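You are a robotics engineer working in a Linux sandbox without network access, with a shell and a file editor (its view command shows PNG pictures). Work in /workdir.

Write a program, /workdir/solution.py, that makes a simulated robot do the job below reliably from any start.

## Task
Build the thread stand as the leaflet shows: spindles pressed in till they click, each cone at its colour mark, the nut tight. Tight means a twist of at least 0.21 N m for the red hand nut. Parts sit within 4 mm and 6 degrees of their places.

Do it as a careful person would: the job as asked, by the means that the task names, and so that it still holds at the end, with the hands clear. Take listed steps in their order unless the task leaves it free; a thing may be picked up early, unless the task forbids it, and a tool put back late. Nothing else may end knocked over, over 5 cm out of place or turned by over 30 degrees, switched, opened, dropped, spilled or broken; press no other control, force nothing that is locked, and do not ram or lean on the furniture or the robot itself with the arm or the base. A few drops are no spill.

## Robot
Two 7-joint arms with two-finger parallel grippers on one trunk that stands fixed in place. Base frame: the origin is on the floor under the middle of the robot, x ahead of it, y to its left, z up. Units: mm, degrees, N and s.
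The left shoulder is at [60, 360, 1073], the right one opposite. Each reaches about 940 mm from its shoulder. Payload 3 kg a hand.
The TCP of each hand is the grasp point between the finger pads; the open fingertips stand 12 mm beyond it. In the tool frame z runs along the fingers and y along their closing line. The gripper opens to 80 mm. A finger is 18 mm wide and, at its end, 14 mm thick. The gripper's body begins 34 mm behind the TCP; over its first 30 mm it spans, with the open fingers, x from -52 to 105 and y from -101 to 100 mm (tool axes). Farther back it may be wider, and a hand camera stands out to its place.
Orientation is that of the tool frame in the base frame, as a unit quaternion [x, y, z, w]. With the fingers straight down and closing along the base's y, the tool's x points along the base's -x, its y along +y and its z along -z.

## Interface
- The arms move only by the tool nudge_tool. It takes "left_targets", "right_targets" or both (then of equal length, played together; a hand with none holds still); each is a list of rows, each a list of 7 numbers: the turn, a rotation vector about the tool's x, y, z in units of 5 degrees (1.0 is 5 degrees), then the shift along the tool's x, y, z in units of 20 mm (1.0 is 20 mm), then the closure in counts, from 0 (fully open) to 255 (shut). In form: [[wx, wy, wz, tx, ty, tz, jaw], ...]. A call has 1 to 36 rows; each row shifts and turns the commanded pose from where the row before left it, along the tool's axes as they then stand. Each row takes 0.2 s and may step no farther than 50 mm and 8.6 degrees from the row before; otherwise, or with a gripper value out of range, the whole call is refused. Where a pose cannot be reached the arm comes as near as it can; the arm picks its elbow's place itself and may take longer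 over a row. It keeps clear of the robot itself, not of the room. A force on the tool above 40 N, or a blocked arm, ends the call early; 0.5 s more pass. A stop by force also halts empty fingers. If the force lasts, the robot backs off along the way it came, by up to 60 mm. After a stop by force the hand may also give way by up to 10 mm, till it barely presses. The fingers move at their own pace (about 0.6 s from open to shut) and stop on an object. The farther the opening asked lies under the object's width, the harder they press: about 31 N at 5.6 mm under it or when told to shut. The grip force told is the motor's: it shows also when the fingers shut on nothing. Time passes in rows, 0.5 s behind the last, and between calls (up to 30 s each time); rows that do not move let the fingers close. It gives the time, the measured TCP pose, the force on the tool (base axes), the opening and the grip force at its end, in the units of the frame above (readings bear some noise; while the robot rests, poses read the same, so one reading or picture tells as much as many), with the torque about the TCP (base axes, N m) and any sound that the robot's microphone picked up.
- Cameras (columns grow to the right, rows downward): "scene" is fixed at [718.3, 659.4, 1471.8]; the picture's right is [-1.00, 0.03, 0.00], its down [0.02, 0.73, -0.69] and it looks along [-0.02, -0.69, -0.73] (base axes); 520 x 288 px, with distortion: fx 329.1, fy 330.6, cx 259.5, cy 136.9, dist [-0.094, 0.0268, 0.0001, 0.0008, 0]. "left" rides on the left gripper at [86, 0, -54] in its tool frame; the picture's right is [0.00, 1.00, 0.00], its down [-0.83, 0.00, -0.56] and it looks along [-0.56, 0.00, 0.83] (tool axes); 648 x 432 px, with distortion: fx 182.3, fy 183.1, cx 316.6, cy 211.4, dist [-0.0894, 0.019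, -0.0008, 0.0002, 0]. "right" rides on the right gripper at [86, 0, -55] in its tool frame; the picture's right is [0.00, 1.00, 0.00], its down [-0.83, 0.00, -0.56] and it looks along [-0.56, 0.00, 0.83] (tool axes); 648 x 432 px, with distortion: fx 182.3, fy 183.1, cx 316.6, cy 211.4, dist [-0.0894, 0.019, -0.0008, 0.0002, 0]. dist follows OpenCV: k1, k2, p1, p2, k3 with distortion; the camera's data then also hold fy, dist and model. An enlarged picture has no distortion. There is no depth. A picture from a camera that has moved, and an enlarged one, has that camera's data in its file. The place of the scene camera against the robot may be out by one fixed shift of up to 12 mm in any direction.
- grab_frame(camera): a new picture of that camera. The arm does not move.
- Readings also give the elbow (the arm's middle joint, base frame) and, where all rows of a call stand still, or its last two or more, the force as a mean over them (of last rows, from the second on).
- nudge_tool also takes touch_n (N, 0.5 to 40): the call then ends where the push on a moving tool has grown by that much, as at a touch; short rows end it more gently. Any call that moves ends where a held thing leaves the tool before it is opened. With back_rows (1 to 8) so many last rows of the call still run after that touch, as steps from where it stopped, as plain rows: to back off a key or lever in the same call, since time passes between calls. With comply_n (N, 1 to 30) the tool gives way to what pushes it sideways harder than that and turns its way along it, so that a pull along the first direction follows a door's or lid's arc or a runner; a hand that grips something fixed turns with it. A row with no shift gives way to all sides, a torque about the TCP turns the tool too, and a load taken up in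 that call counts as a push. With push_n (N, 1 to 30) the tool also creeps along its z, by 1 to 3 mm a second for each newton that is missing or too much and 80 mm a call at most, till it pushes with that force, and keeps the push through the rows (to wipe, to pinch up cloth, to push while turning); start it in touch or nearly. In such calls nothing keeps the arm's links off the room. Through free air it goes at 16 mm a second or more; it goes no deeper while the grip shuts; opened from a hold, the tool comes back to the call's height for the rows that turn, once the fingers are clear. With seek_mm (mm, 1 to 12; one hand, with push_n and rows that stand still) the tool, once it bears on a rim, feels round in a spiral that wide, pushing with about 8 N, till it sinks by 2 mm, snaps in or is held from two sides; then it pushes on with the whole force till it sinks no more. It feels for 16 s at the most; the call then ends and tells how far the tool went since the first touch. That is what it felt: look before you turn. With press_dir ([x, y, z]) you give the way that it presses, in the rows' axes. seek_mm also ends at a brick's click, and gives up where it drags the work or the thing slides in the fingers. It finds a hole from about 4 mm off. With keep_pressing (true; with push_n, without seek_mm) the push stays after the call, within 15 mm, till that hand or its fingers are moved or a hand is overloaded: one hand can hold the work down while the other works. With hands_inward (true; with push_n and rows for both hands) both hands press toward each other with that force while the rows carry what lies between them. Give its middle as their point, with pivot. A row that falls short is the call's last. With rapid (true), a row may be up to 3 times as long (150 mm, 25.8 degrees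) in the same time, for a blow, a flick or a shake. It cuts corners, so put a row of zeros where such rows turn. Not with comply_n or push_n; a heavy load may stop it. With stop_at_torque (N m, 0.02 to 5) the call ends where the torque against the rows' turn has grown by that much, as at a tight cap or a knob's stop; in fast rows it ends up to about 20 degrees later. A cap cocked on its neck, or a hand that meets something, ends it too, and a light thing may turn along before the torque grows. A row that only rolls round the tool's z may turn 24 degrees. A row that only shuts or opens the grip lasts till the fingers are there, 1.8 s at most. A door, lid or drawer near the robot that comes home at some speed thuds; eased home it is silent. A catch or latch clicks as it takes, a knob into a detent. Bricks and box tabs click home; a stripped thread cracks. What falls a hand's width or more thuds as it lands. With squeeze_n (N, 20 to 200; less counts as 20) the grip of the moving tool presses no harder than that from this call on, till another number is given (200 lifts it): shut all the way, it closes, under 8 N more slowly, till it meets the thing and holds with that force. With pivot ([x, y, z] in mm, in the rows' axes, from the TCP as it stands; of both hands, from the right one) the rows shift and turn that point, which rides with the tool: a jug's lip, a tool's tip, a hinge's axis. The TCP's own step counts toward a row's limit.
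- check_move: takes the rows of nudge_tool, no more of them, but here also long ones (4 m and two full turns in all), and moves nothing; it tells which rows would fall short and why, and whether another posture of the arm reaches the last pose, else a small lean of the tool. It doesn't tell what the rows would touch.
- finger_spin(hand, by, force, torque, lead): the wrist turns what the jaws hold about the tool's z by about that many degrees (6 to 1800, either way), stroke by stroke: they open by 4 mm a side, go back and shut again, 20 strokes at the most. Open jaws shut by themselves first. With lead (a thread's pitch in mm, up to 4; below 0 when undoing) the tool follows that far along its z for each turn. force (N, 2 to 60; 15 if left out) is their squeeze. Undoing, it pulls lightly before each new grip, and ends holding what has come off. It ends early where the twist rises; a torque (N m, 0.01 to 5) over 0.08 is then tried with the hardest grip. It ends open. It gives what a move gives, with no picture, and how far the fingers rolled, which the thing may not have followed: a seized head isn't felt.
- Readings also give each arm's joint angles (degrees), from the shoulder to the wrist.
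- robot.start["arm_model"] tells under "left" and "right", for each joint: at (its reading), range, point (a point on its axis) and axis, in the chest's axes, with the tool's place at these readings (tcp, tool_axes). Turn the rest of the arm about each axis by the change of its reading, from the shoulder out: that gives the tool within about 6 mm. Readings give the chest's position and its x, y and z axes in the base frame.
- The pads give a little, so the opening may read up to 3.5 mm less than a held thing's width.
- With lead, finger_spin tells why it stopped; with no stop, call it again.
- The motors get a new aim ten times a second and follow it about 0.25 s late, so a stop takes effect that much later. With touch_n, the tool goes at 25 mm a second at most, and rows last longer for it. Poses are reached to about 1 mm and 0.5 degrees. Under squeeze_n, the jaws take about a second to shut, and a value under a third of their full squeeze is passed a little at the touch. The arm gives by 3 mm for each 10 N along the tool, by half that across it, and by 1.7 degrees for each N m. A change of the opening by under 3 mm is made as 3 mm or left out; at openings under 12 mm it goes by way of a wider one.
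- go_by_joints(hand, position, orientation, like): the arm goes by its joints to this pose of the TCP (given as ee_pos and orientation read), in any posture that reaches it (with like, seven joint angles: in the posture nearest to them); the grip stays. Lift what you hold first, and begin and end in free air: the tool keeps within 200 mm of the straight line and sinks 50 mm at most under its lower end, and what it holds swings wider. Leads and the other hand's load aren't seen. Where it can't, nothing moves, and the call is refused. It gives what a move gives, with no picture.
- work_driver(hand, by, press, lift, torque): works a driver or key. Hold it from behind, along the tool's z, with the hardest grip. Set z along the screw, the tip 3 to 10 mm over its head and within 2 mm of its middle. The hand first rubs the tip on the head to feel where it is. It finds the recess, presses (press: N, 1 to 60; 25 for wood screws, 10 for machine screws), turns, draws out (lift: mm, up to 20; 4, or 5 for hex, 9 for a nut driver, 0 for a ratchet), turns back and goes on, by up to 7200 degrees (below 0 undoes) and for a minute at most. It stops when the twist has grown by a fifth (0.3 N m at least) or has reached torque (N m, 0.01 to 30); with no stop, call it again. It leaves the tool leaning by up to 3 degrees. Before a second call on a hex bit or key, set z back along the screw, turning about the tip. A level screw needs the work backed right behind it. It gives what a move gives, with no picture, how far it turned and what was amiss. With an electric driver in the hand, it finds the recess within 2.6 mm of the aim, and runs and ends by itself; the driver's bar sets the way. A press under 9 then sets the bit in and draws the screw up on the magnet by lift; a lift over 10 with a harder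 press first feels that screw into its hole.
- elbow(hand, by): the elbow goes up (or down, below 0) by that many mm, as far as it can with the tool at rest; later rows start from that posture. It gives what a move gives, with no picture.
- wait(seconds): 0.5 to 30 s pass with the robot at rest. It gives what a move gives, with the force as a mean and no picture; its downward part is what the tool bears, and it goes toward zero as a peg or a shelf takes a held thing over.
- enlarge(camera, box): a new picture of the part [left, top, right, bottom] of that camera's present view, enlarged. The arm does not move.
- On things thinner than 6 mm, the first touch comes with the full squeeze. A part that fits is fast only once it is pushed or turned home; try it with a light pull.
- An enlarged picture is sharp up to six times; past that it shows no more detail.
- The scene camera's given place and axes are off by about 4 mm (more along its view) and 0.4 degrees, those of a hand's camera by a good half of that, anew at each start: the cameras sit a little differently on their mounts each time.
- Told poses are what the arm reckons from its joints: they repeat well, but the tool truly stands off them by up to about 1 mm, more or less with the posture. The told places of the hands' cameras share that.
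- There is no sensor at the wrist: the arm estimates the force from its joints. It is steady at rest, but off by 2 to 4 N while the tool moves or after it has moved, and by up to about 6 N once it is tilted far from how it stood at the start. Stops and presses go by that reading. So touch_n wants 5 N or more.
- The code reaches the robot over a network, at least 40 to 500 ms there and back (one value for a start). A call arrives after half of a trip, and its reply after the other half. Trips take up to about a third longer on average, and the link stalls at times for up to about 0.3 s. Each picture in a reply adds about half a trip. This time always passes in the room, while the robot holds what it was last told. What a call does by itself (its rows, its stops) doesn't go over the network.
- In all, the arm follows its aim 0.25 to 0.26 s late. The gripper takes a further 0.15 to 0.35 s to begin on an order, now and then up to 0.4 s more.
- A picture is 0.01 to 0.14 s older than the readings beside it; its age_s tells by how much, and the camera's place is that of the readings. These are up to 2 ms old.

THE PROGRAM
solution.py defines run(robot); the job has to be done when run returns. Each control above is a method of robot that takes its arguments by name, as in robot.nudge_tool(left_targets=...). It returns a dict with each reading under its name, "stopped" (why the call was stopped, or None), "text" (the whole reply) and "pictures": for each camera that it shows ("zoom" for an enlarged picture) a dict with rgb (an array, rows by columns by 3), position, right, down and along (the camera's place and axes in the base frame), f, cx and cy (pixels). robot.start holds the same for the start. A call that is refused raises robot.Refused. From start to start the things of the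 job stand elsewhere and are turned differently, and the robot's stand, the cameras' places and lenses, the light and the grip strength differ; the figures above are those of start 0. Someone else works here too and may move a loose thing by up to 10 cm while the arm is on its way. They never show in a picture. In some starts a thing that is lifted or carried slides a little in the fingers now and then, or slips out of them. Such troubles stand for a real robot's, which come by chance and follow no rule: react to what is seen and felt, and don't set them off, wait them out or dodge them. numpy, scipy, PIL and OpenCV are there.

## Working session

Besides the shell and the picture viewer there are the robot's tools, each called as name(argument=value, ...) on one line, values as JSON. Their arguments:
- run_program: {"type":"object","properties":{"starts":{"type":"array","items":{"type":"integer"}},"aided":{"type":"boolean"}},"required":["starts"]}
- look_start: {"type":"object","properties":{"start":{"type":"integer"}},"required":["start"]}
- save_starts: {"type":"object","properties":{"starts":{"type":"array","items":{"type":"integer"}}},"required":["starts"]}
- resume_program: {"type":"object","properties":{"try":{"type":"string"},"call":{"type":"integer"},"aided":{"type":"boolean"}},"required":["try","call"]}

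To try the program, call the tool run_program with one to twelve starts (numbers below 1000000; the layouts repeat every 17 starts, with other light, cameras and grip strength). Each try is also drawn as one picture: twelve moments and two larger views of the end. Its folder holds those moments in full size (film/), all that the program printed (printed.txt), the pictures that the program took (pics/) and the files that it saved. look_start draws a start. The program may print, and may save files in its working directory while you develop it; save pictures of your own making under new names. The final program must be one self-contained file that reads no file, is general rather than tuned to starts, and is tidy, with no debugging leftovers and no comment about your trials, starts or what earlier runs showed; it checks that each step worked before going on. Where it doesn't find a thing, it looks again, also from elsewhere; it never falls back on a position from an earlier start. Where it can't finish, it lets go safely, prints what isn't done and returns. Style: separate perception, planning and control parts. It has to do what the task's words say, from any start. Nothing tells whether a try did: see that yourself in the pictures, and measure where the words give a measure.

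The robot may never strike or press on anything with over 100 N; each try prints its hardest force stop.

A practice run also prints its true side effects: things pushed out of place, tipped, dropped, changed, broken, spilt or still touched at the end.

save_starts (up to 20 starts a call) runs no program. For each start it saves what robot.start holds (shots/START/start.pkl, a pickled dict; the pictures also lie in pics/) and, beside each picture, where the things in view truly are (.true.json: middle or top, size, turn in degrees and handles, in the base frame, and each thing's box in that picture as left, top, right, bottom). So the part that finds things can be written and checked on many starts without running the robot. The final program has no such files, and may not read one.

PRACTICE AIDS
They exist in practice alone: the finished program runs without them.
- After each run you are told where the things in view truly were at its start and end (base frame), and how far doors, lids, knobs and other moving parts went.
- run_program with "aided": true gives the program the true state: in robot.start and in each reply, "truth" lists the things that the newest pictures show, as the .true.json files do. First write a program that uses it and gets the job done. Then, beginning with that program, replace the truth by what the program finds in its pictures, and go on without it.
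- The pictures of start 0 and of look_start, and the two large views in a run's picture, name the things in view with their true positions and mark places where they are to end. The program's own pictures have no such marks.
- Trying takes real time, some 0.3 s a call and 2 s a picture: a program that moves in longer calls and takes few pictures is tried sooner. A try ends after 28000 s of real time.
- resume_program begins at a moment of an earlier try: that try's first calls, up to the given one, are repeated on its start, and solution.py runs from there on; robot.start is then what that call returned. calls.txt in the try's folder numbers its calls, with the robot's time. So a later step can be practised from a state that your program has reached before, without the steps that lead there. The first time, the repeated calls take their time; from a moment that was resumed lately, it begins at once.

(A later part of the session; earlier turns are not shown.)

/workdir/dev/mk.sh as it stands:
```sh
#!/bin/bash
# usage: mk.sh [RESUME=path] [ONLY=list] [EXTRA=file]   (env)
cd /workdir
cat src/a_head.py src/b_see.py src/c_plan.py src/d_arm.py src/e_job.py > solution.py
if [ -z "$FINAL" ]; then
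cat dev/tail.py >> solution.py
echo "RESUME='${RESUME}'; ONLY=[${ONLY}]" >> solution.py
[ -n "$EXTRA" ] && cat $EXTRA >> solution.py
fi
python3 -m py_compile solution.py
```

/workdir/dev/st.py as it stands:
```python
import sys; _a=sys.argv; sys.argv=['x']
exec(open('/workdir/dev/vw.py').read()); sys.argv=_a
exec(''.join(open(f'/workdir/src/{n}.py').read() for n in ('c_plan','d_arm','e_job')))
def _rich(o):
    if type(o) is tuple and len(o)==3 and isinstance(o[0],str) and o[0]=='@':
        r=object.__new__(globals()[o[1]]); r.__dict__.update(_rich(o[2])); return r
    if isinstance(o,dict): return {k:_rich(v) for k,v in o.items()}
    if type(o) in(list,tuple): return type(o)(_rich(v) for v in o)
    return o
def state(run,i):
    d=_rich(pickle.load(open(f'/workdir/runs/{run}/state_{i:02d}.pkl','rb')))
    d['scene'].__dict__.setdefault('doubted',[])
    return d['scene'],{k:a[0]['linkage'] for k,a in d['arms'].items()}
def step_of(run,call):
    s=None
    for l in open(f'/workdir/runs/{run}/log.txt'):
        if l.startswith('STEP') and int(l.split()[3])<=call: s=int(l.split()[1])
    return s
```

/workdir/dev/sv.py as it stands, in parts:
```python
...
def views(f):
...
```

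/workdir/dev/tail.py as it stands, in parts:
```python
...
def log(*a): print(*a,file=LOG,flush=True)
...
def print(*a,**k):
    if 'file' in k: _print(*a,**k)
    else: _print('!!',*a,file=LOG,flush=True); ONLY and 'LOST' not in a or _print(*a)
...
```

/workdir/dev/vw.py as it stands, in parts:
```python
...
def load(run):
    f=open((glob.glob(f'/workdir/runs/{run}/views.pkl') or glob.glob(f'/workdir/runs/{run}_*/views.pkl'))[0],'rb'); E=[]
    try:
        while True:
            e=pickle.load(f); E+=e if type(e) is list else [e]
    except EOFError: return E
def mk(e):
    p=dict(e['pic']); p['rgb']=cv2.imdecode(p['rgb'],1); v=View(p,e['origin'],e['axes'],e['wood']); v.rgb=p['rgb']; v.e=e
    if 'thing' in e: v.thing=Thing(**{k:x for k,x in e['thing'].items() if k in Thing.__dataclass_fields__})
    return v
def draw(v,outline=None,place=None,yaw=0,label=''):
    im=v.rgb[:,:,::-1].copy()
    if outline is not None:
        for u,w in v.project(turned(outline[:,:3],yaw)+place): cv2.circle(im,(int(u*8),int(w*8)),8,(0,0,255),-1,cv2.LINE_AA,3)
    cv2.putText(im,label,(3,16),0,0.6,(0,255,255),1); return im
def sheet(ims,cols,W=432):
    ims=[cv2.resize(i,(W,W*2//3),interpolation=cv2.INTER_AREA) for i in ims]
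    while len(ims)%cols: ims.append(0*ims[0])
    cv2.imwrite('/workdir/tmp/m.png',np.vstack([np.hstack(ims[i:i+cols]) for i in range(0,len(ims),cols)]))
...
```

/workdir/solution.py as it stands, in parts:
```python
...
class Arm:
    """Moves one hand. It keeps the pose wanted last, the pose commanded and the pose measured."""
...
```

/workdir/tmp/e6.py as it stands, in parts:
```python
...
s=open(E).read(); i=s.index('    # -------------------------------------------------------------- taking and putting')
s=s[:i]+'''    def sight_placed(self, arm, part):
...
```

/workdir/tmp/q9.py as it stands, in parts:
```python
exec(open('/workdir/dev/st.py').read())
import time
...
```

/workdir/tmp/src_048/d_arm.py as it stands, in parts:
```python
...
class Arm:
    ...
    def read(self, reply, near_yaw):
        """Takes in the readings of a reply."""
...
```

View /workdir/runs/050_start106/film.png

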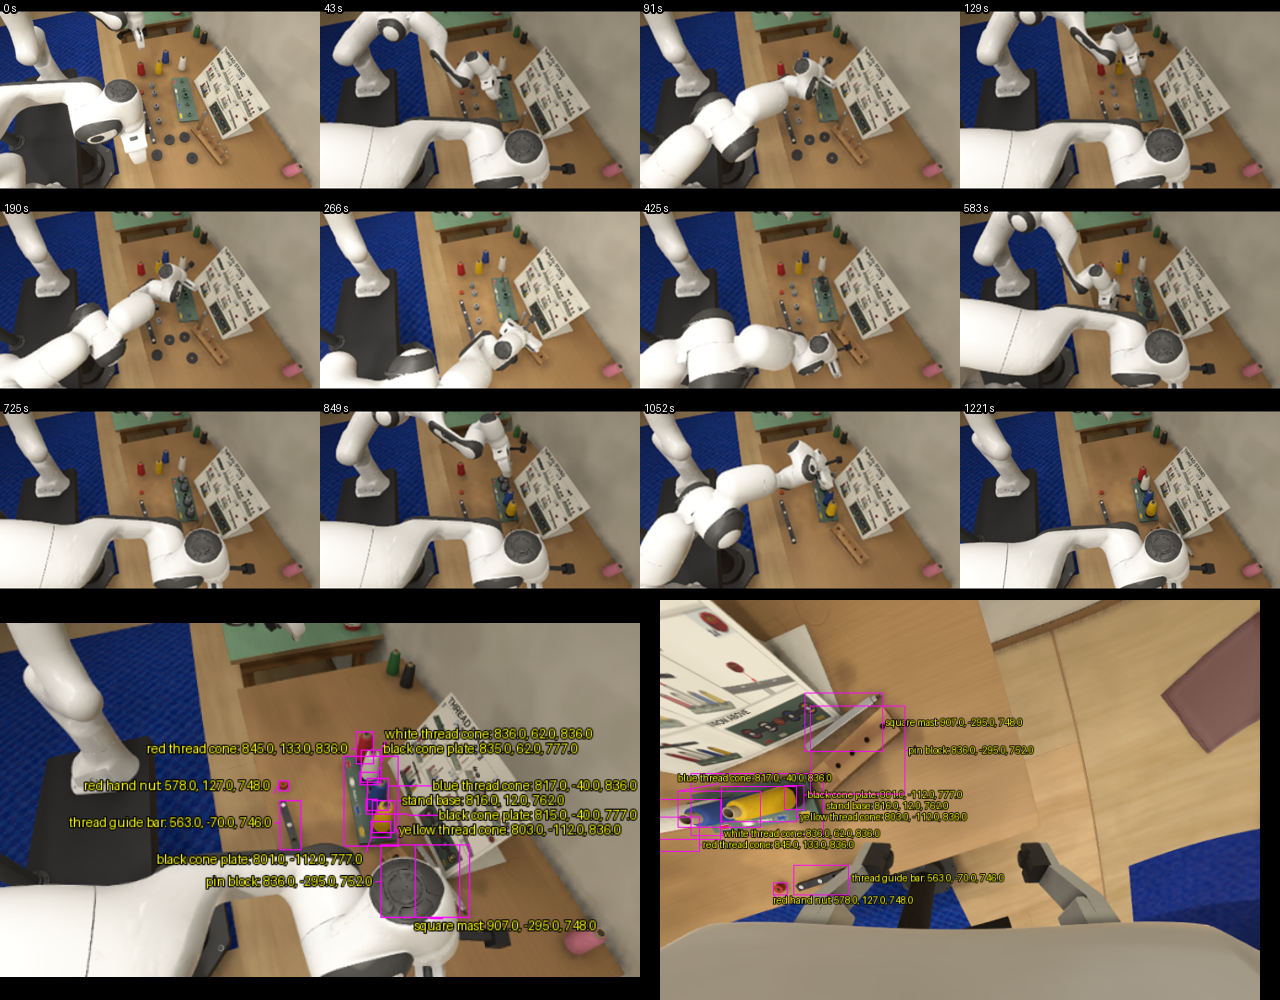

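```bash
cd /workdir; ls runs/050_start106/pics/*.png | sed 's/.*\///' | awk -F_ '$1>=405' | tr '\n' ' '; sed -n 405,442p runs/050_start106/calls.txt | awk '{printf "%s:%s:%s ", $1,$2,substr($4,1,3)}'; python3 - <<'EOF'
import glob,cv2,numpy as np
fs=[f for f in sorted(glob.glob('/workdir/runs/050_start106/pics/*.png')) if 410<=int(f.split('/')[-1][:3])<=523]
ims=[]
for f in fs[:16]:
    im=cv2.resize(cv2.imread(f),(432,288)); cv2.putText(im,f.split('/')[-1],(5,20),0,0.6,(0,255,255),2); ims.append(im)
while len(ims)%4: ims.append(np.zeros_like(ims[0]))
cv2.imwrite('/workdir/tmp/m.png',np.vstack([np.hstack(ims[i:i+4]) for i in range(0,len(ims),4)]))
EOF
```

```text
405_left.png 406_zoom.png 412_zoom.png 413_zoom.png 421_zoom.png 424_left.png 425_zoom.png 432_zoom.png 433_zoom.png 441_zoom.png 444_left.png 445_zoom.png 452_zoom.png 453_zoom.png 461_zoom.png 465_right.png 466_zoom.png 473_zoom.png 474_zoom.png 475_zoom.png 491_zoom.png 492_zoom.png 493_zoom.png 521_zoom.png 522_zoom.png 523_zoom.png 568_right.png 572_left.png 574_zoom.png 579_right.png 580_zoom.png 581_zoom.png 585_left.png 589_right.png 592_right.png 593_zoom.png 596_right.png 597_zoom.png 601_left.png 605_right.png 609_right.png 610_zoom.png 614_left.png 618_right.png 621_right.png 622_zoom.png 626_left.png 630_right.png 633_right.png 634_zoom.png 405:902.9:nud 406:905.9:nud 407:906.1:enl 408:910.6:nud 409:912.4:nud 410:916.2:nud 411:916.5:gra 412:917.3:enl 413:918.9:nud 414:920.2:nud 415:924.4:nud 416:926.0:nud 417:928.7:nud 418:936.1:nud 419:936.3:enl 420:940.7:enl 421:941.1:enl 422:942.4:nud 423:944.3:nud 424:945.7:nud 425:947.0:nud 426:948.5:nud 427:950.1:nud 428:951.5:nud 429:952.8:nud 430:954.2:nud 431:955.5:nud 432:957.0:nud 433:958.6:nud 434:960.0:nud 435:962.4:nud 436:962.7:enl 437:966.5:enl 438:966.9:enl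 439:968.4:nud 440:970.3:nud 441:971.8:nud 442:973.4:nud 
```

View /workdir/tmp/m.png

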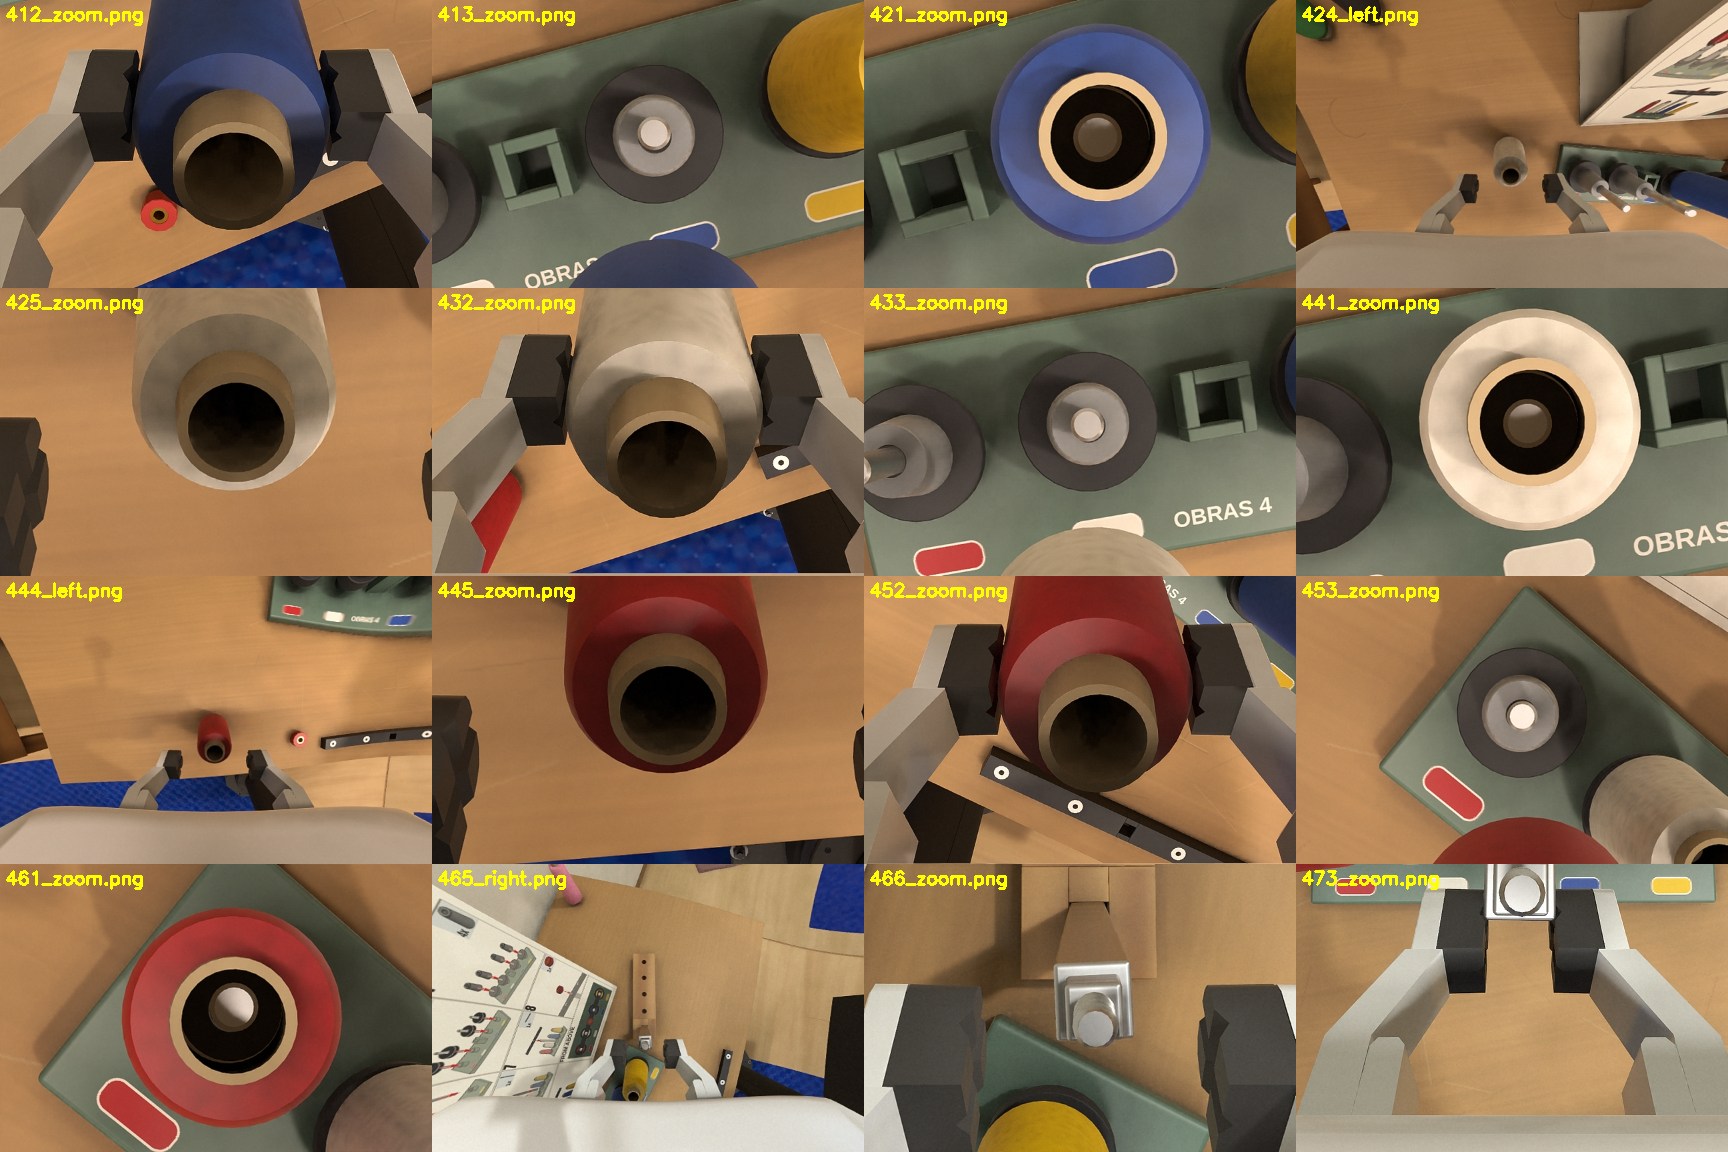

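```bash
cd /workdir; python3 - <<'EOF'
import glob,cv2,numpy as np
fs=[f for f in sorted(glob.glob('/workdir/runs/050_start106/pics/*.png')) if int(f.split('/')[-1][:3]) in (473,474,475,491,492,493,568,579,580,593,596,597)]
ims=[]
for f in fs[:16]:
    im=cv2.resize(cv2.imread(f),(432,288)); cv2.putText(im,f.split('/')[-1],(5,20),0,0.6,(0,255,255),2); ims.append(im)
cv2.imwrite('/workdir/tmp/m.png',np.vstack([np.hstack(ims[i:i+3]) for i in range(0,len(ims),3)]))
EOF
cat runs/050_start106/pics/473_zoom.json | tr -d ' \n'; echo; grep -h -A30 "==== ('mast'" runs/048_start254/log.txt | cut -c1-200 | head -70; cat tmp/slides.py
```

```text
{"position":[832.9,9.3,1088.9],"right":[-0.188,-0.9822,0.0013],"down":[-0.9775,0.1869,-0.0973],"along":[0.0954,-0.0195,-0.9953],"f":623.0,"cx":323.9,"cy":-139.2,"age_s":0.102}
==== ('mast',)
    341 l [ 700.  480. 1050.   20.   20.] e [ 0.4  0.   0.8  0.1 -0.1] F [ 0.2  1.1 -0.8] T -0.18 g 56.1 q12,31,-16,36  
PICK mast [ 842.1 -224.5  745. ] Grip(side='right', lean=40, behind=0, above=168) [ 842.1 -224.5  913.     6.5   40. ] -> [768.1  20.6 924.   -2.2  40. ]
    342 r grip 32 32.1 [ 700.2 -479.4 1049.8  -19.9   20.1] F [-0.4 -0.8  0.3] T -0.11 
    343 r [ 842.1 -224.5  986.7    6.5   40. ] e [ 0.   0.8 -1.   0.2  0.1] F [-2.2 -1.   0.4] T -0.12 g 32.1 q35,1,-14,8  
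  survey 91 s0 p0 h0 c0 m1 b1 n1
  see 92 mast [ 842.1 -224.5  745. ] d [-0.7 -0.1  0. ] yaw 6.6 q 0.60 [([842.0, -226.0], [745.0, 958.0], -84.0, 0)]
    346 r [ 841.4 -224.6  986.7    6.6   40. ] e [ 0.5  0.4 -0.5  0.1  0.1] F [-2.2 -0.8  0.6] T -0.16 g 32.1 q35,1,-14,8  
    347 r [ 841.4 -224.6  913.     6.6   40. ] e [-0.2 -0.6 -1.2  0.1  0.1] F [-1.4  0.   0.9] T -0.37 g 32.1 q43,-1,-16,2 touch 
    348 r grip 0.0 15.8 [ 841.2 -225.2  911.8    6.6   40.1] F [-1.3  0.   1.2] T -0.36 
    349 r [ 841.4 -224.6  956.8    6.6   40. ] e [-0.2  0.1 -0.3  0.1  0.1] F [-2.2 -0.7 -0.3] T -0.37 g 15.8 q38,1,-17,6  
    351 r grip 0.0 0.0 [ 633.8 -105.3  992.1    2.    40.1] F [-2.1 -0.4  0.5] T -0.32 
    351 r [745.8  21.5 992.8  -2.2  40.1] e [-112.  -126.8   -0.7    4.2    0.1] F [-2.1 -0.4  0.5] T -0.32 g 0.0 q18,-56,-31,1  
!! Trying again: the mast slipped out of the fingers.
    352 r grip 14.0 13.9 [ 633.8 -105.3  992.1    2.    40.1] F [-2.1 -0.4  0.3] T -0.31 
    353 r [ 598.3 -121.1 1010.    23.9   35. ] e [ 0.  -0.  -0.1 -0.2  0.2] F [-1.3 -0.5  0.5] T -0.34 g 13.9 q3,-11,5,2  
    354 r grip 80.0 80.1 [ 598.3 -121.  1009.9   23.7   35.2] F [-1.3 -0.6  0.6] T -0.32 
  survey 93 s0 p0 h0 c0 m0 b1 n1
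    356 r [ 700. -480. 1050.  -20.   20.] e [0.3 0.6 0.2 0.2 0.2] F [-0.6  0.4  1.9] T -0.36 g 80.1 q11,-30,4,34  
    357 l [ 725.1   37.9 1030.   -25.8   35. ] e [ 0.5 -0.3  0.1  0.1  0.1] F [-0.3  0.7  0.6] T -0.02 g 56.1 q28,36,-39,20  
    358 l grip 80.0 80.1 [ 725.6   37.6 1030.1  -25.7   35.1] F [-0.2  0.7  0.7] T -0.02 
  survey 94 s0 p0 h0 c0 m0 b1 n1
    360 l [ 733.    37.4 1004.   -25.6   35. ] e [ 0.3  0.5  0.2 -0.1  0.1] F [-2.   2.5  1.5] T -0.39 g 80.1 q32,33,-42,18  
  see 95 mast [768.1  20.6 756. ] d None  q 0.45 []
    362 l [ 700.  480. 1050.   20.   20.] e [ 0.4 -0.4  1.2 -0.1 -0.1] F [-0.3  1.8 -0.7] T -0.21 g 80.1 q11,30,-15,36  
    363 r [585.  -32.  938.9  32.   35. ] e [ 0.2  0.1 -0.2 -0.  -0.1] F [-1.6  0.   1.6] T -0.43 g 80.1 q16,0,9,-5  
    364 r grip 80.0 80.1 [585.1 -32.  938.9  32.   34.9] F [-1.5 -0.1  1.5] T -0.42 
  survey 96 s0 p0 h0 c0 m0 b1 n1
NOTE fallen 97 fallen mast [618.1  -5.9 740. ] 92 0.0 q 0.82 True [([619.0, -7.0, 748.0], -178.0, 90)]
RECOVER [('square mast', [619.0, -7.0, 748.0], -178.0, 90)]
    367 r [585.3 -26.7 938.9  32.4  35. ] e [-0.2 -0.3  0.   0.1 -0.2] F [-2.3 -0.9  1.6] T -0.24 g 80.1 q16,0,8,-5  
import glob,re,numpy as np
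vec=lambda s: np.array(s.split(),float)
n=0
for d in sorted(glob.glob('runs/0[12]*')):
    try: L=open(d+'/log.txt').read().split('\n')
    except: continue
    if any('sabotage' in l for l in L): continue
    picks=sum(l.startswith('PICK') for l in L); n+=picks; ev=[]; first=False; g0=None; cur=''
    for i,l in enumerate(L):
        if l.startswith('PICK'): first=True; cur=l.split(' [')[0][5:]; k=0
        m=re.match(r'\s+\d+ [lr] grip 0.0 (\S+)',l)
        if m and first: g0=float(m[1]); gs=[g0]
        m=re.search(r' g (\S+) q',l)
        if m and first and g0 is not None: gs.append(float(m[1]))
        if l.startswith('  held') and first:
            a,b=[vec(x) for x in re.findall(r'\[(.*?)\]',l)]; t=int(l.split()[-1]); first=False; g0=None
            if np.abs(a-b).max()>2.5 or t>2: ev.append('%s %s t%d g%s'%(cur,(a-b).round(0),t,gs[:4]))
        if 'left the tool' in l and first: ev.append('OUT %s move%d'%(cur,len(gs)-1)); first=False; g0=None
    if picks>3 and ev: print(d[5:],picks,ev)
print(n)
```

View /workdir/tmp/m.png

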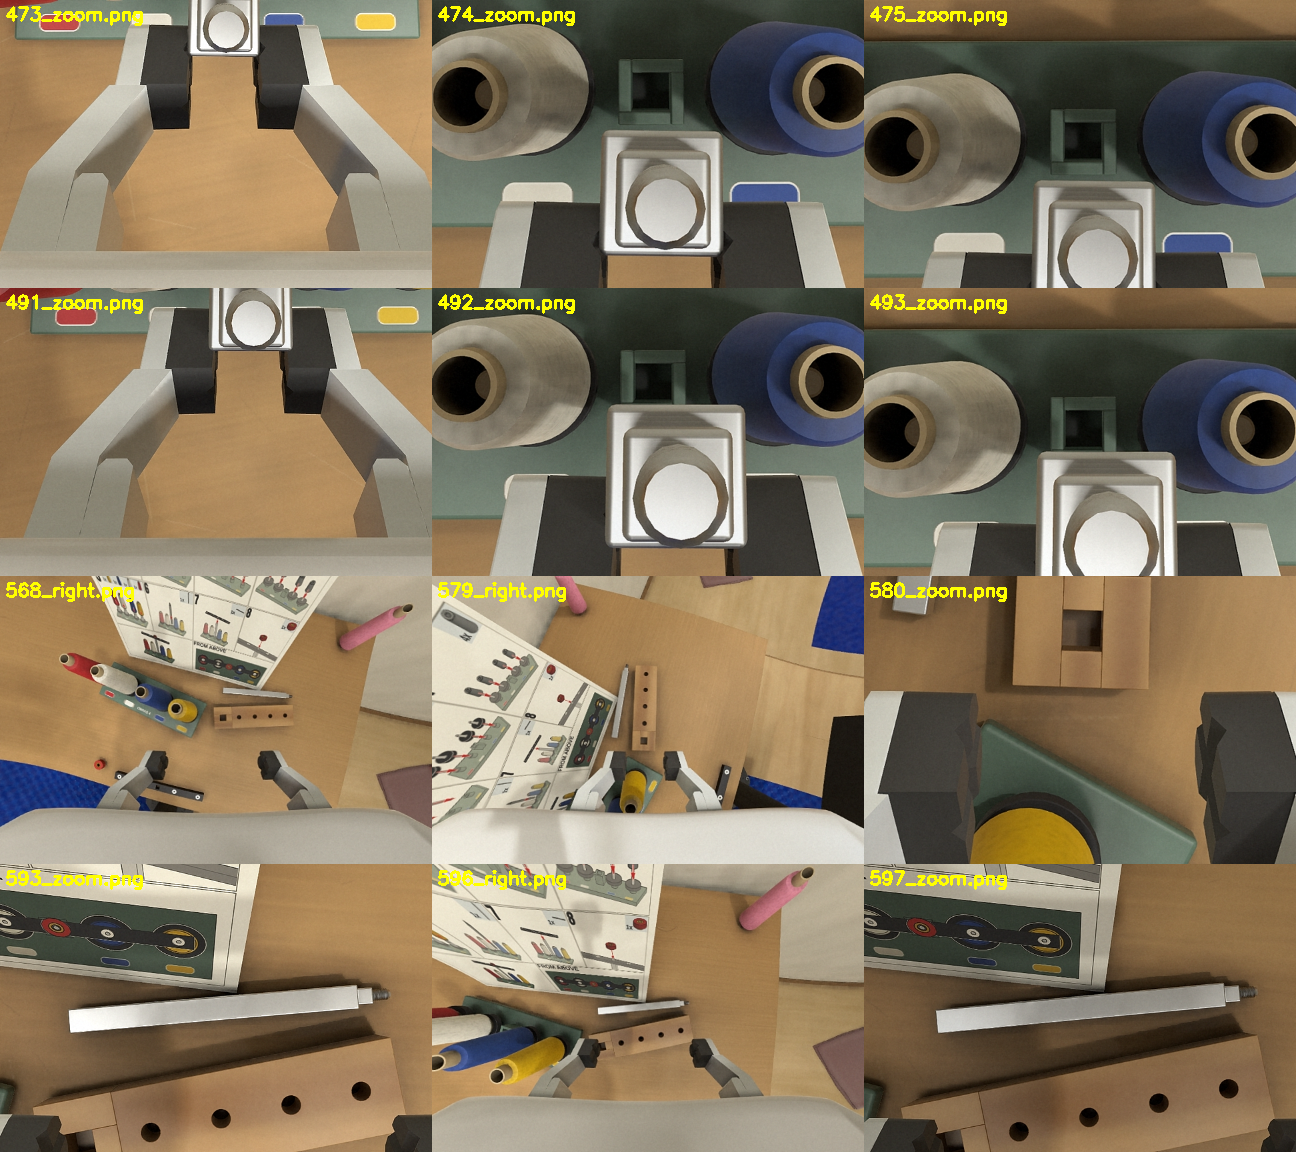

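```bash
cd /workdir; cat > tmp/slides2.py <<'EOF'
import glob,re,numpy as np
vec=lambda s: np.array(s.split(),float)
from collections import Counter
N=Counter()
for d in sorted(glob.glob('runs/0[1234]*')):
    try: L=open(d+'/log.txt').read().split('\n')
    except: continue
    if any('NOTE slide' in l for l in L): continue
    first=False; ev=[]
    for i,l in enumerate(L):
        if l.startswith('PICK'): first=True; cur=l.split(' [')[0][5:].split()[-1]
        if l.startswith('NOTE take'): first=False
        if l.startswith('  held') and first:
            a,b=[vec(x) for x in re.findall(r'\[(.*?)\]',l)]; t=int(l.split()[-1]); first=False; N[cur]+=1
            if np.abs(a-b).max()>3 or t>3:
                nxt=[x for x in L[i+1:i+120]]; k=next((j for j,x in enumerate(nxt) if x.startswith(('====','PICK','END'))),len(nxt))
                ev.append('%s %s t%d touches %d %s'%(cur,(a-b).round(0),t,sum('touch' in x for x in nxt[:k]),[x[17:45] for x in nxt[:k] if x.startswith('!!')]))
    if ev: print(d[5:],'; '.join(ev))
print(N)
EOF
python3 tmp/slides2.py | cut -c1-260
```

```text
019_start2 spindle [  0.   0. -20.] t0 touches 2 []; plate [-0.  1. -5.] t0 touches 1 []; plate [-1. -0. -5.] t1 touches 1 []
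019_start5 plate [4. 0. 0.] t1 touches 2 []
019_start6 plate [ 2.  1. -7.] t11 touches 1 []
021_start12 bar [ 1. -0. -0.] t180 touches 2 []
022_start1 spindle [-5. -1.  0.] t4 touches 6 []
022_start2 plate [-0.  1.  0.] t180 touches 1 ['the place for the plate is n']; plate [-0.  0.  0.] t180 touches 1 ['the place for the plate is n']; plate [-0.  0. -0.] t180 touches 1 ['the place for the plate is n']; plate [0. 0. 1.] t180 touches 2 ['the plac
025_start22 bar [-0. -0. -4.] t0 touches 1 []
025_start26 plate [-0. -0. -1.] t4 touches 1 []; plate [ 4. -0. -0.] t0 touches 1 []; bar [ 0. -0. -4.] t0 touches 1 []
025_start27 mast [ 11. -43. -18.] t28 touches 20 ['the mast is not where it was']
025_start29 spindle [  4.   0. -27.] t5 touches 5 ['the spindle is not where it ', 'no spindle is to be had.', 'no spindle is to be had.', 'no spindle is to be had.', 'e is to be had']
028_start2 mast [  0.  -0. -39.] t0 touches 0 ['the hand was stopped on its ', 'dropped.']
030_start13 plate [-1.  0.  2.] t23 touches 29 ['the plate does not go in.', 'dropped.', 'no plate is to be had.', 'no plate is to be had.', 'no plate is to be had.', 'is to be had']
030_start2 holder [ -5.  -0. -11.] t0 touches 1 []
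030_start4 plate [-0. -0.  8.] t17 touches 29 ['the plate does not go in.', 'dropped.']
031_start0 plate [-1. -0. -1.] t180 touches 1 []
031_start9 plate [-1.  0.  7.] t0 touches 1 []
032_start10 mast [  0.  -0. -18.] t0 touches 1 []
032_start3 holder [ 0.  1. -1.] t4 touches 1 []; bar [-1.  0.  0.] t180 touches 2 []
033_start36 plate [-1. -0. -3.] t0 touches 1 []
033_start37 spindle [  0.  -0. -17.] t1 touches 1 []
034_start49 bar [ 0. -0. -3.] t3 touches 2 ['the place for the bar is not']
034_start50 mast [ 1. -1.  8.] t0 touches 1 []
034_start53 spindle [0. 0. 0.] t180 touches 4 []
034_start55 bar [-1. -0.  6.] t2 touches 2 ['the place for the bar is not']; bar [-1. -0.  6.] t2 touches 1 ['the place for the bar is not']; bar [-0.  0.  6.] t2 touches 2 ['the place for the bar is not']; bar [0. 0. 5.] t2 touches 2 [' for the bar is not whe
034_start59 mast [1. 0. 5.] t0 touches 1 []
035_start51 cone [-0. -1. -7.] t0 touches 2 []
035_start53 holder [-1.  0. -5.] t2 touches 4 []
036_start65 mast [ -2.  -0. -14.] t0 touches 2 ['no spindle is to be had.', 'no spindle is to be had.', 'no spindle is to be had.', 'e is to be had']
037_start55 spindle [  3.   0. -16.] t3 touches 6 []
038_start69 holder [-0. -0. -1.] t4 touches 1 []; cone [ 1. -0. -3.] t1 touches 2 []
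038_start75 plate [ 0. -0. -0.] t180 touches 1 []
038_start79 plate [ 0. -1.  0.] t180 touches 1 []
042_start82 spindle [ -1.   0. -20.] t1 touches 2 []
042_start83 cone [-0.  0. -8.] t0 touches 2 []; cone [ -0.  -0. -10.] t1 touches 1 []
042_start85 mast [ -1.   1. -14.] t0 touches 1 []
042_start86 cone [ 1.  0. -4.] t1 touches 1 []
Counter({'plate': 409, 'holder': 387, 'cone': 331, 'spindle': 144, 'bar': 92, 'mast': 91, 'nut': 4})
```

```bash
cd /workdir; cp solution.py tmp/sol_050_final.py; cat > dev/x_watch.py <<'EOF'
_mv=Arm.move
def _watch(s,*stops,**k):
    if s.hold and s.hold.thing.kind=='mast':
        log('WATCH stops',[np.round(x).tolist() for x in stops])
    return _mv(s,*stops,**k)
Arm.move=_watch
EOF
EXTRA=dev/x_watch.py dev/mk.sh
```

```text
(no output)
```

run_program(starts=[106], aided=true)

```text
start 106: the program ran to its end; ended at 1306 s after 588 calls; force stops 0; side effects: none; picture: runs/051_start106/film.png
truly, at the start (base frame, mm): stand base middle [816.0, 12.0, 762.0], turned -101.0 degrees; black cone plate middle [647.0, -214.0, 745.0], turned -83.0 degrees; cone holder middle [653.0, 155.0, 757.0], turned -119.0 degrees; red thread cone middle [615.0, 288.0, 794.0], turned -127.0 degrees; black cone plate middle [561.0, -273.0, 745.0], turned -100.0 degrees; cone holder middle [652.0, 91.0, 757.0], turned -92.0 degrees; white thread cone middle [896.0, 255.0, 794.0], turned -89.0 degrees; black cone plate middle [729.0, -223.0, 745.0], turned -97.0 degrees; cone holder middle [636.0, -4.0, 757.0], turned -63.0 degrees; blue thread cone middle [807.0, 349.0, 794.0], turned -96.0 degrees; black cone plate middle [725.0, -339.0, 745.0], turned -73.0 degrees; cone holder middle [623.0, -97.0, 757.0],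 turned -110.0 degrees; yellow thread cone middle [732.0, 264.0, 794.0], turned -70.0 degrees; square mast middle [811.0, -208.0, 851.0], turned -74.0 degrees; thread guide bar middle [563.0, -70.0, 746.0], turned -89.0 degrees; spindle middle [824.0, -252.0, 795.0], turned -74.0 degrees
truly, at the end (base frame, mm): stand base middle [816.0, 12.0, 762.0], turned -101.0 degrees; black cone plate middle [848.0, 133.0, 777.0], turned -60.0 degrees; red thread cone middle [847.0, 134.0, 836.0], turned -94.0 degrees; black cone plate middle [834.0, 62.0, 777.0], turned -61.0 degrees; white thread cone middle [836.0, 60.0, 836.0], turned -105.0 degrees; black cone plate middle [801.0, -111.0, 777.0], turned -119.0 degrees; blue thread cone middle [817.0, -41.0, 836.0], turned -122.0 degrees; black cone plate middle [815.0, -40.0, 777.0], turned -54.0 degrees; cone holder middle [847.0, 133.0, 799.0], turned -86.0 degrees; yellow thread cone middle [801.0, -112.0, 836.0], turned -91.0 degrees; square mast middle [824.0, 11.0, 862.0], turned -8.0 degrees; thread guide bar middle [824.0, 11.0, 952.0], turned -101.0 degrees; red hand nut middle [824.0, 11.0, 966.0], turned -173.0 degrees; pin block middle [836.0, -295.0, 752.0], turned -74.0 degrees
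Trying again: the red cone slipped out of the fingers.
```

```bash
cd /workdir; FINAL=1 dev/mk.sh; md5sum solution.py; grep -A26 "==== ('mast'" runs/051_start106/log.txt | cut -c1-230; echo; grep -A14 "==== ('mast'" runs/025_start27/log.txt | cut -c1-200; cat dev/vw.py | head -40; cat runs/050_start106/pics/474_zoom.json | tr -d ' \n'; cat runs/050_start106/pics/466_zoom.json | tr -d ' \n'
```

```text
82759cfd84a09d67780fe24531e4859e  solution.py
==== ('mast',)
    377 l [ 700.  480. 1050.   20.   20.] e [-2.3 -1.8  0.8  0.2  0.2] F [1.6 0.6 0.4] T 0.1 g 56.5 q13,42,-20,36  
PICK mast [ 812.1 -206.5  745. ] Grip(side='right', lean=40, behind=0, above=168) [ 812.1 -206.5  913.   -74.1   40. ] -> [823.9  11.4 924.  -10.8  40. ]
    378 r grip 32 31.5 [ 700.2 -479.8 1050.   -19.8   19.8] F [-0.1  0.5  0.3] T 0.15 
    379 r [ 812.1 -206.5  986.7  -74.1   40. ] e [-1.1  0.9  0.   0.  -0.2] F [ 1.4 -0.3  0.5] T 0.06 g 31.5 q49,-7,-35,76  
  survey 99 s0 p0 h0 c0 m1 b1 n1
  see 100 mast [ 812.1 -206.5  745. ] d [-0.6 -0.   0. ] yaw 21.0 q 0.58 [([812.0, -208.0], [745.0, 958.0], -71.0, 0)]
    382 r [ 811.5 -206.5  986.7  -69.    40. ] e [-1.   0.7  0.2  0.2 -0.1] F [ 0.8 -0.4 -0.8] T 0.1 g 31.5 q46,-6,-37,70  
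    383 r [ 811.5 -206.5  986.7  -69.    40. ] e [-0.1  0.1  0.1  0.2 -0.1] F [ 0.5  0.1 -0.6] T 0.08 g 31.5 q46,-6,-37,70  
    384 r [ 811.5 -206.5  913.   -69.    40. ] e [-0.2 -0.1 -0.7  0.2 -0.1] F [-0.1  0.3 -0.2] T 0.09 g 31.5 q51,-6,-38,65 touch 
    385 r grip 0.0 15.8 [ 811.3 -206.6  912.3  -68.8   39.9] F [ 0.1  0.3 -0.2] T 0.09 
WATCH stops [[811.0, -207.0, 957.0, -69.0, 40.0]]
    386 r [ 811.5 -206.5  957.3  -69.    40. ] e [-0.2 -1.  -1.   0.2 -0.1] F [-0.1 -0.2 -2. ] T 0.04 g 15.8 q48,-6,-38,68  
WATCH stops [[811.0, -208.0, 1021.0, -69.0, 40.0], [645.0, 45.0, 1021.0, -11.0, 40.0], [802.0, 16.0, 1021.0, -11.0, 40.0], [802.0, 16.0, 993.0, -11.0, 40.0]]
    387 r [802.3  15.5 993.3 -10.8  39.9] e [-0.4  0.5 -1.3 -0.2 -0. ] F [-0.7  0.5  0. ] T 0.21 g 15.8 q44,5,-47,39  
  see 101 mast [  -0.    -0.  -167.3] d [0.8 0.1 0. ] yaw 90.0 q 0.66 []
  held square mast true centre in hand frame [  2.3  -0.6 -61. ] model [ -0.   -0.  -60.8] tilt 0
  see 102 mast foot [   0.8    0.1 -167.3] d [0.2 0.1 0. ] yaw 0.0 q 0.64 []
  held square mast true centre in hand frame [  2.3  -0.6 -61. ] model [ -0.   -0.  -60.8] tilt 0
  see 103 socket [823.9  11.4 740. ] d [-0.2  0.3  0. ] yaw -10.8 q 0.71 [([816.0, 12.0], [740.0, 784.0], -101.0, 0)]
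WATCH stops [[823.0, 12.0, 992.0, -11.0, 40.0]]
    391 r [822.7  11.6 992.  -10.8  39.9] e [-0.5 -0.3  0.4  0.2  0.2] F [-0.7  0.8 -1. ] T 0.09 g 15.8 q48,5,-46,40  
WATCH stops [[823.0, 12.0, 956.0, -11.0, 40.0]]
    392 r [822.7  11.6 956.3 -10.8  39.9] e [-0.   0.5 -0.4  0.3  0.2] F [ 0.  -0.9  0.3] T 0.33 g 15.8 q51,4,-47,37  
    393 r [822.7  11.6 920.3 -10.8  39.9] e [0.4 0.1 3.1 0.2 0.2] F [-1.  -0.4  3.8] T 0.2 g 15.8 q54,3,-49,35 touch 
    394 r grip 32 31.7 [822.8  11.1 921.1 -11.   40.1] F [-1.4  0.7  0.2] T 0.12 
    395 r [793.4  17.4 997.7 -10.8  39.9] e [ 0.1 -0.3  1.3 -0.3  0.2] F [ 0.6  0.9 -1. ] T -0.01 g 31.7 q43,5,-48,39  

==== ('mast',)
    336 l [ 700.  480. 1050.   20.   20.] e [ 0.7 -0.5 -0.1 -0.1 -0.4] F [-1.4 -0.7  1.3] T -0.07 g 56.4 q11,22  
PICK mast [ 859.7 -214.8  745. ] Grip(side='right', lean=30, behind=0, above=180) [ 859.7 -214.8  925.    -1.2   30. ] -> [780.   17.7 936.    0.2  30. ]
    337 r grip 32 32.2 [ 699.7 -479.5 1049.7  -20.1   19.9] F [-1.5  1.5  0.1] T 0.14 
    338 r [ 859.7 -214.8  986.7   -1.2   30. ] e [-0.6  0.4 -0.9 -0.1 -0.2] F [0.  0.4 0.6] T 0.06 g 32.2 q40,-1  
  survey 89 s0 p0 h0 c0 m1 b1 n1
  see 90 mast [ 859.7 -214.8  745. ] d [-0.3  0.3  0. ] yaw -0.7 q 0.63 [([859.0, -214.0], [745.0, 958.0], -91.0, 0)]
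    341 r [ 859.4 -214.5  986.7   -0.7   30. ] e [-0.5  0.1 -0.6 -0.1 -0.2] F [-1.8  0.6 -0.4] T 0.12 g 32.2 q40,0  
    342 r [ 859.4 -214.5  925.    -0.7   30. ] e [-0.1 -0.2 -0.7 -0.1 -0.2] F [-1.  -1.5  0.5] T 0.21 g 32.2 q45,-1 touch 
    343 r grip 0.0 15.6 [ 859.3 -214.7  924.2   -0.8   29.8] F [-1.1 -1.4  0.4] T 0.2 
    344 r [ 859.4 -214.5  969.2   -0.7   30. ] e [-0.4 -0.2  0.3 -0.1 -0.2] F [-1.7 -1.1  0.2] T 0.15 g 10.3 q41,0  
    345 r [758.   17.6 977.3   0.2  29.8] e [-0.7 -1.6  5.1 -0.3  0.2] F [-2.  -4.9  6.5] T -0.03 g 16.1 q38,-3  
  see 91 mast [   0.1   -0.  -179.3] d [ 8.5 -0.7  0. ] yaw -1.4 q 0.46 []
  held square mast true centre in hand frame [ 11.8 -43.  -90.4] model [  0.8  -0.  -72.8] tilt 28
  see 92 mast foot [   8.5   -0.7 -179.3] d [2.8 4.3 0. ] yaw 0.0 q 0.68 []
import glob,pickle,time,sys,os
exec(''.join(open(f'/workdir/src/{n}.py').read() for n in ('a_head','b_see')))
np.set_printoptions(precision=2,suppress=True,linewidth=220)
def load(run):
    f=open((glob.glob(f'/workdir/runs/{run}/views.pkl') or glob.glob(f'/workdir/runs/{run}_*/views.pkl'))[0],'rb'); E=[]
    try:
        while True:
            e=pickle.load(f); E+=e if type(e) is list else [e]
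    except EOFError: return E
def mk(e):
    p=dict(e['pic']); p['rgb']=cv2.imdecode(p['rgb'],1); v=View(p,e['origin'],e['axes'],e['wood']); v.rgb=p['rgb']; v.e=e
    if 'thing' in e: v.thing=Thing(**{k:x for k,x in e['thing'].items() if k in Thing.__dataclass_fields__})
    return v
def draw(v,outline=None,place=None,yaw=0,label=''):
    im=v.rgb[:,:,::-1].copy()
    if outline is not None:
        for u,w in v.project(turned(outline[:,:3],yaw)+place): cv2.circle(im,(int(u*8),int(w*8)),8,(0,0,255),-1,cv2.LINE_AA,3)
    cv2.putText(im,label,(3,16),0,0.6,(0,255,255),1); return im
def sheet(ims,cols,W=432):
    ims=[cv2.resize(i,(W,W*2//3),interpolation=cv2.INTER_AREA) for i in ims]
    while len(ims)%cols: ims.append(0*ims[0])
    cv2.imwrite('/workdir/tmp/m.png',np.vstack([np.hstack(ims[i:i+cols]) for i in range(0,len(ims),cols)]))
if __name__=='__main__' and len(sys.argv)>3:
    E=load(sys.argv[1]); ims=[]
    for i in sys.argv[3:]:
        v=mk(E[int(i)])
        if os.environ.get('O') and hasattr(v,'thing'):
            t=v.thing; p,y,q=fit_outline(v,OUTLINES[t.kind],t.place,t.yaw,6,3 if t.kind in('bar','mast') else 0); ims.append(draw(v,OUTLINES[t.kind],p,y,'%s q%.2f'%(i,q)))
        else: ims.append(draw(v,label=i))
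    sheet(ims,int(sys.argv[2]),int(os.environ.get('W',432)))
{"position":[832.9,9.3,1089.1],"right":[-0.188,-0.9822,0.0012],"down":[-0.9775,0.1869,-0.0973],"along":[0.0955,-0.0194,-0.9952],"f":1069.0,"cx":323.9,"cy":2.5,"age_s":0.085}{"position":[820.1,-236.9,1082.8],"right":[-0.962,-0.2729,-0.0044],"down":[-0.2712,0.9575,-0.0984],"along":[0.031,-0.0934,-0.9952],"f":1060.4,"cx":325.3,"cy":-118.0,"age_s":0.079}
```

```bash
cd /workdir; cat > tmp/q12.py <<'EOF'
exec(open('/workdir/dev/st.py').read())
import json
cv2.setNumThreads(1)
out=[]
for d in sorted(glob.glob('/workdir/runs/0[345]*_start*/views.pkl')):
    r=d.split('/')[-2]; L=open(d.replace('views.pkl','log.txt')).read().split('\n')
    idx=[(int(l.split()[1]),L[i+1]) for i,l in enumerate(L[:-1]) if re.match(r'  see \d+ mast \[',l) and L[i+1].startswith('  held')]
    if not idx: continue
    E=load(r); out+=[(r,i,h,E[i],E[i+1]) for i,h in idx[:1] if i+1<len(E)]
pickle.dump(out,open('/workdir/tmp/heldmast.pkl','wb')); print(len(out))
sheet([draw(mk(o[3]),label=o[0][4:]) for o in out[:6]],3)
EOF
timeout 500 python3 tmp/q12.py; python3 - <<'EOF'
exec(open('/workdir/dev/st.py').read())
d=_rich(pickle.load(open('/workdir/runs/051_start106/state_16.pkl','rb')))
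c=d['arms']['right'][1]; print(c['place'],c['axes'],c['wood'],d['arms']['right'][0].keys())
EOF
```

```text
69
[ 85.96  -1.6  -54.95] [[-0.    1.   -0.  ]
 [-0.83 -0.   -0.56]
 [-0.56 -0.    0.83]] [4.74 0.23 0.37] dict_keys(['side', 'outward', 'opening', 'hold', 'clicked', 'cramped', 'way_back', 'text', 'rotation', 'pose', 'force', 'twist', 'gap', 'joints', 'wanted', 'commanded', 'linkage'])
```

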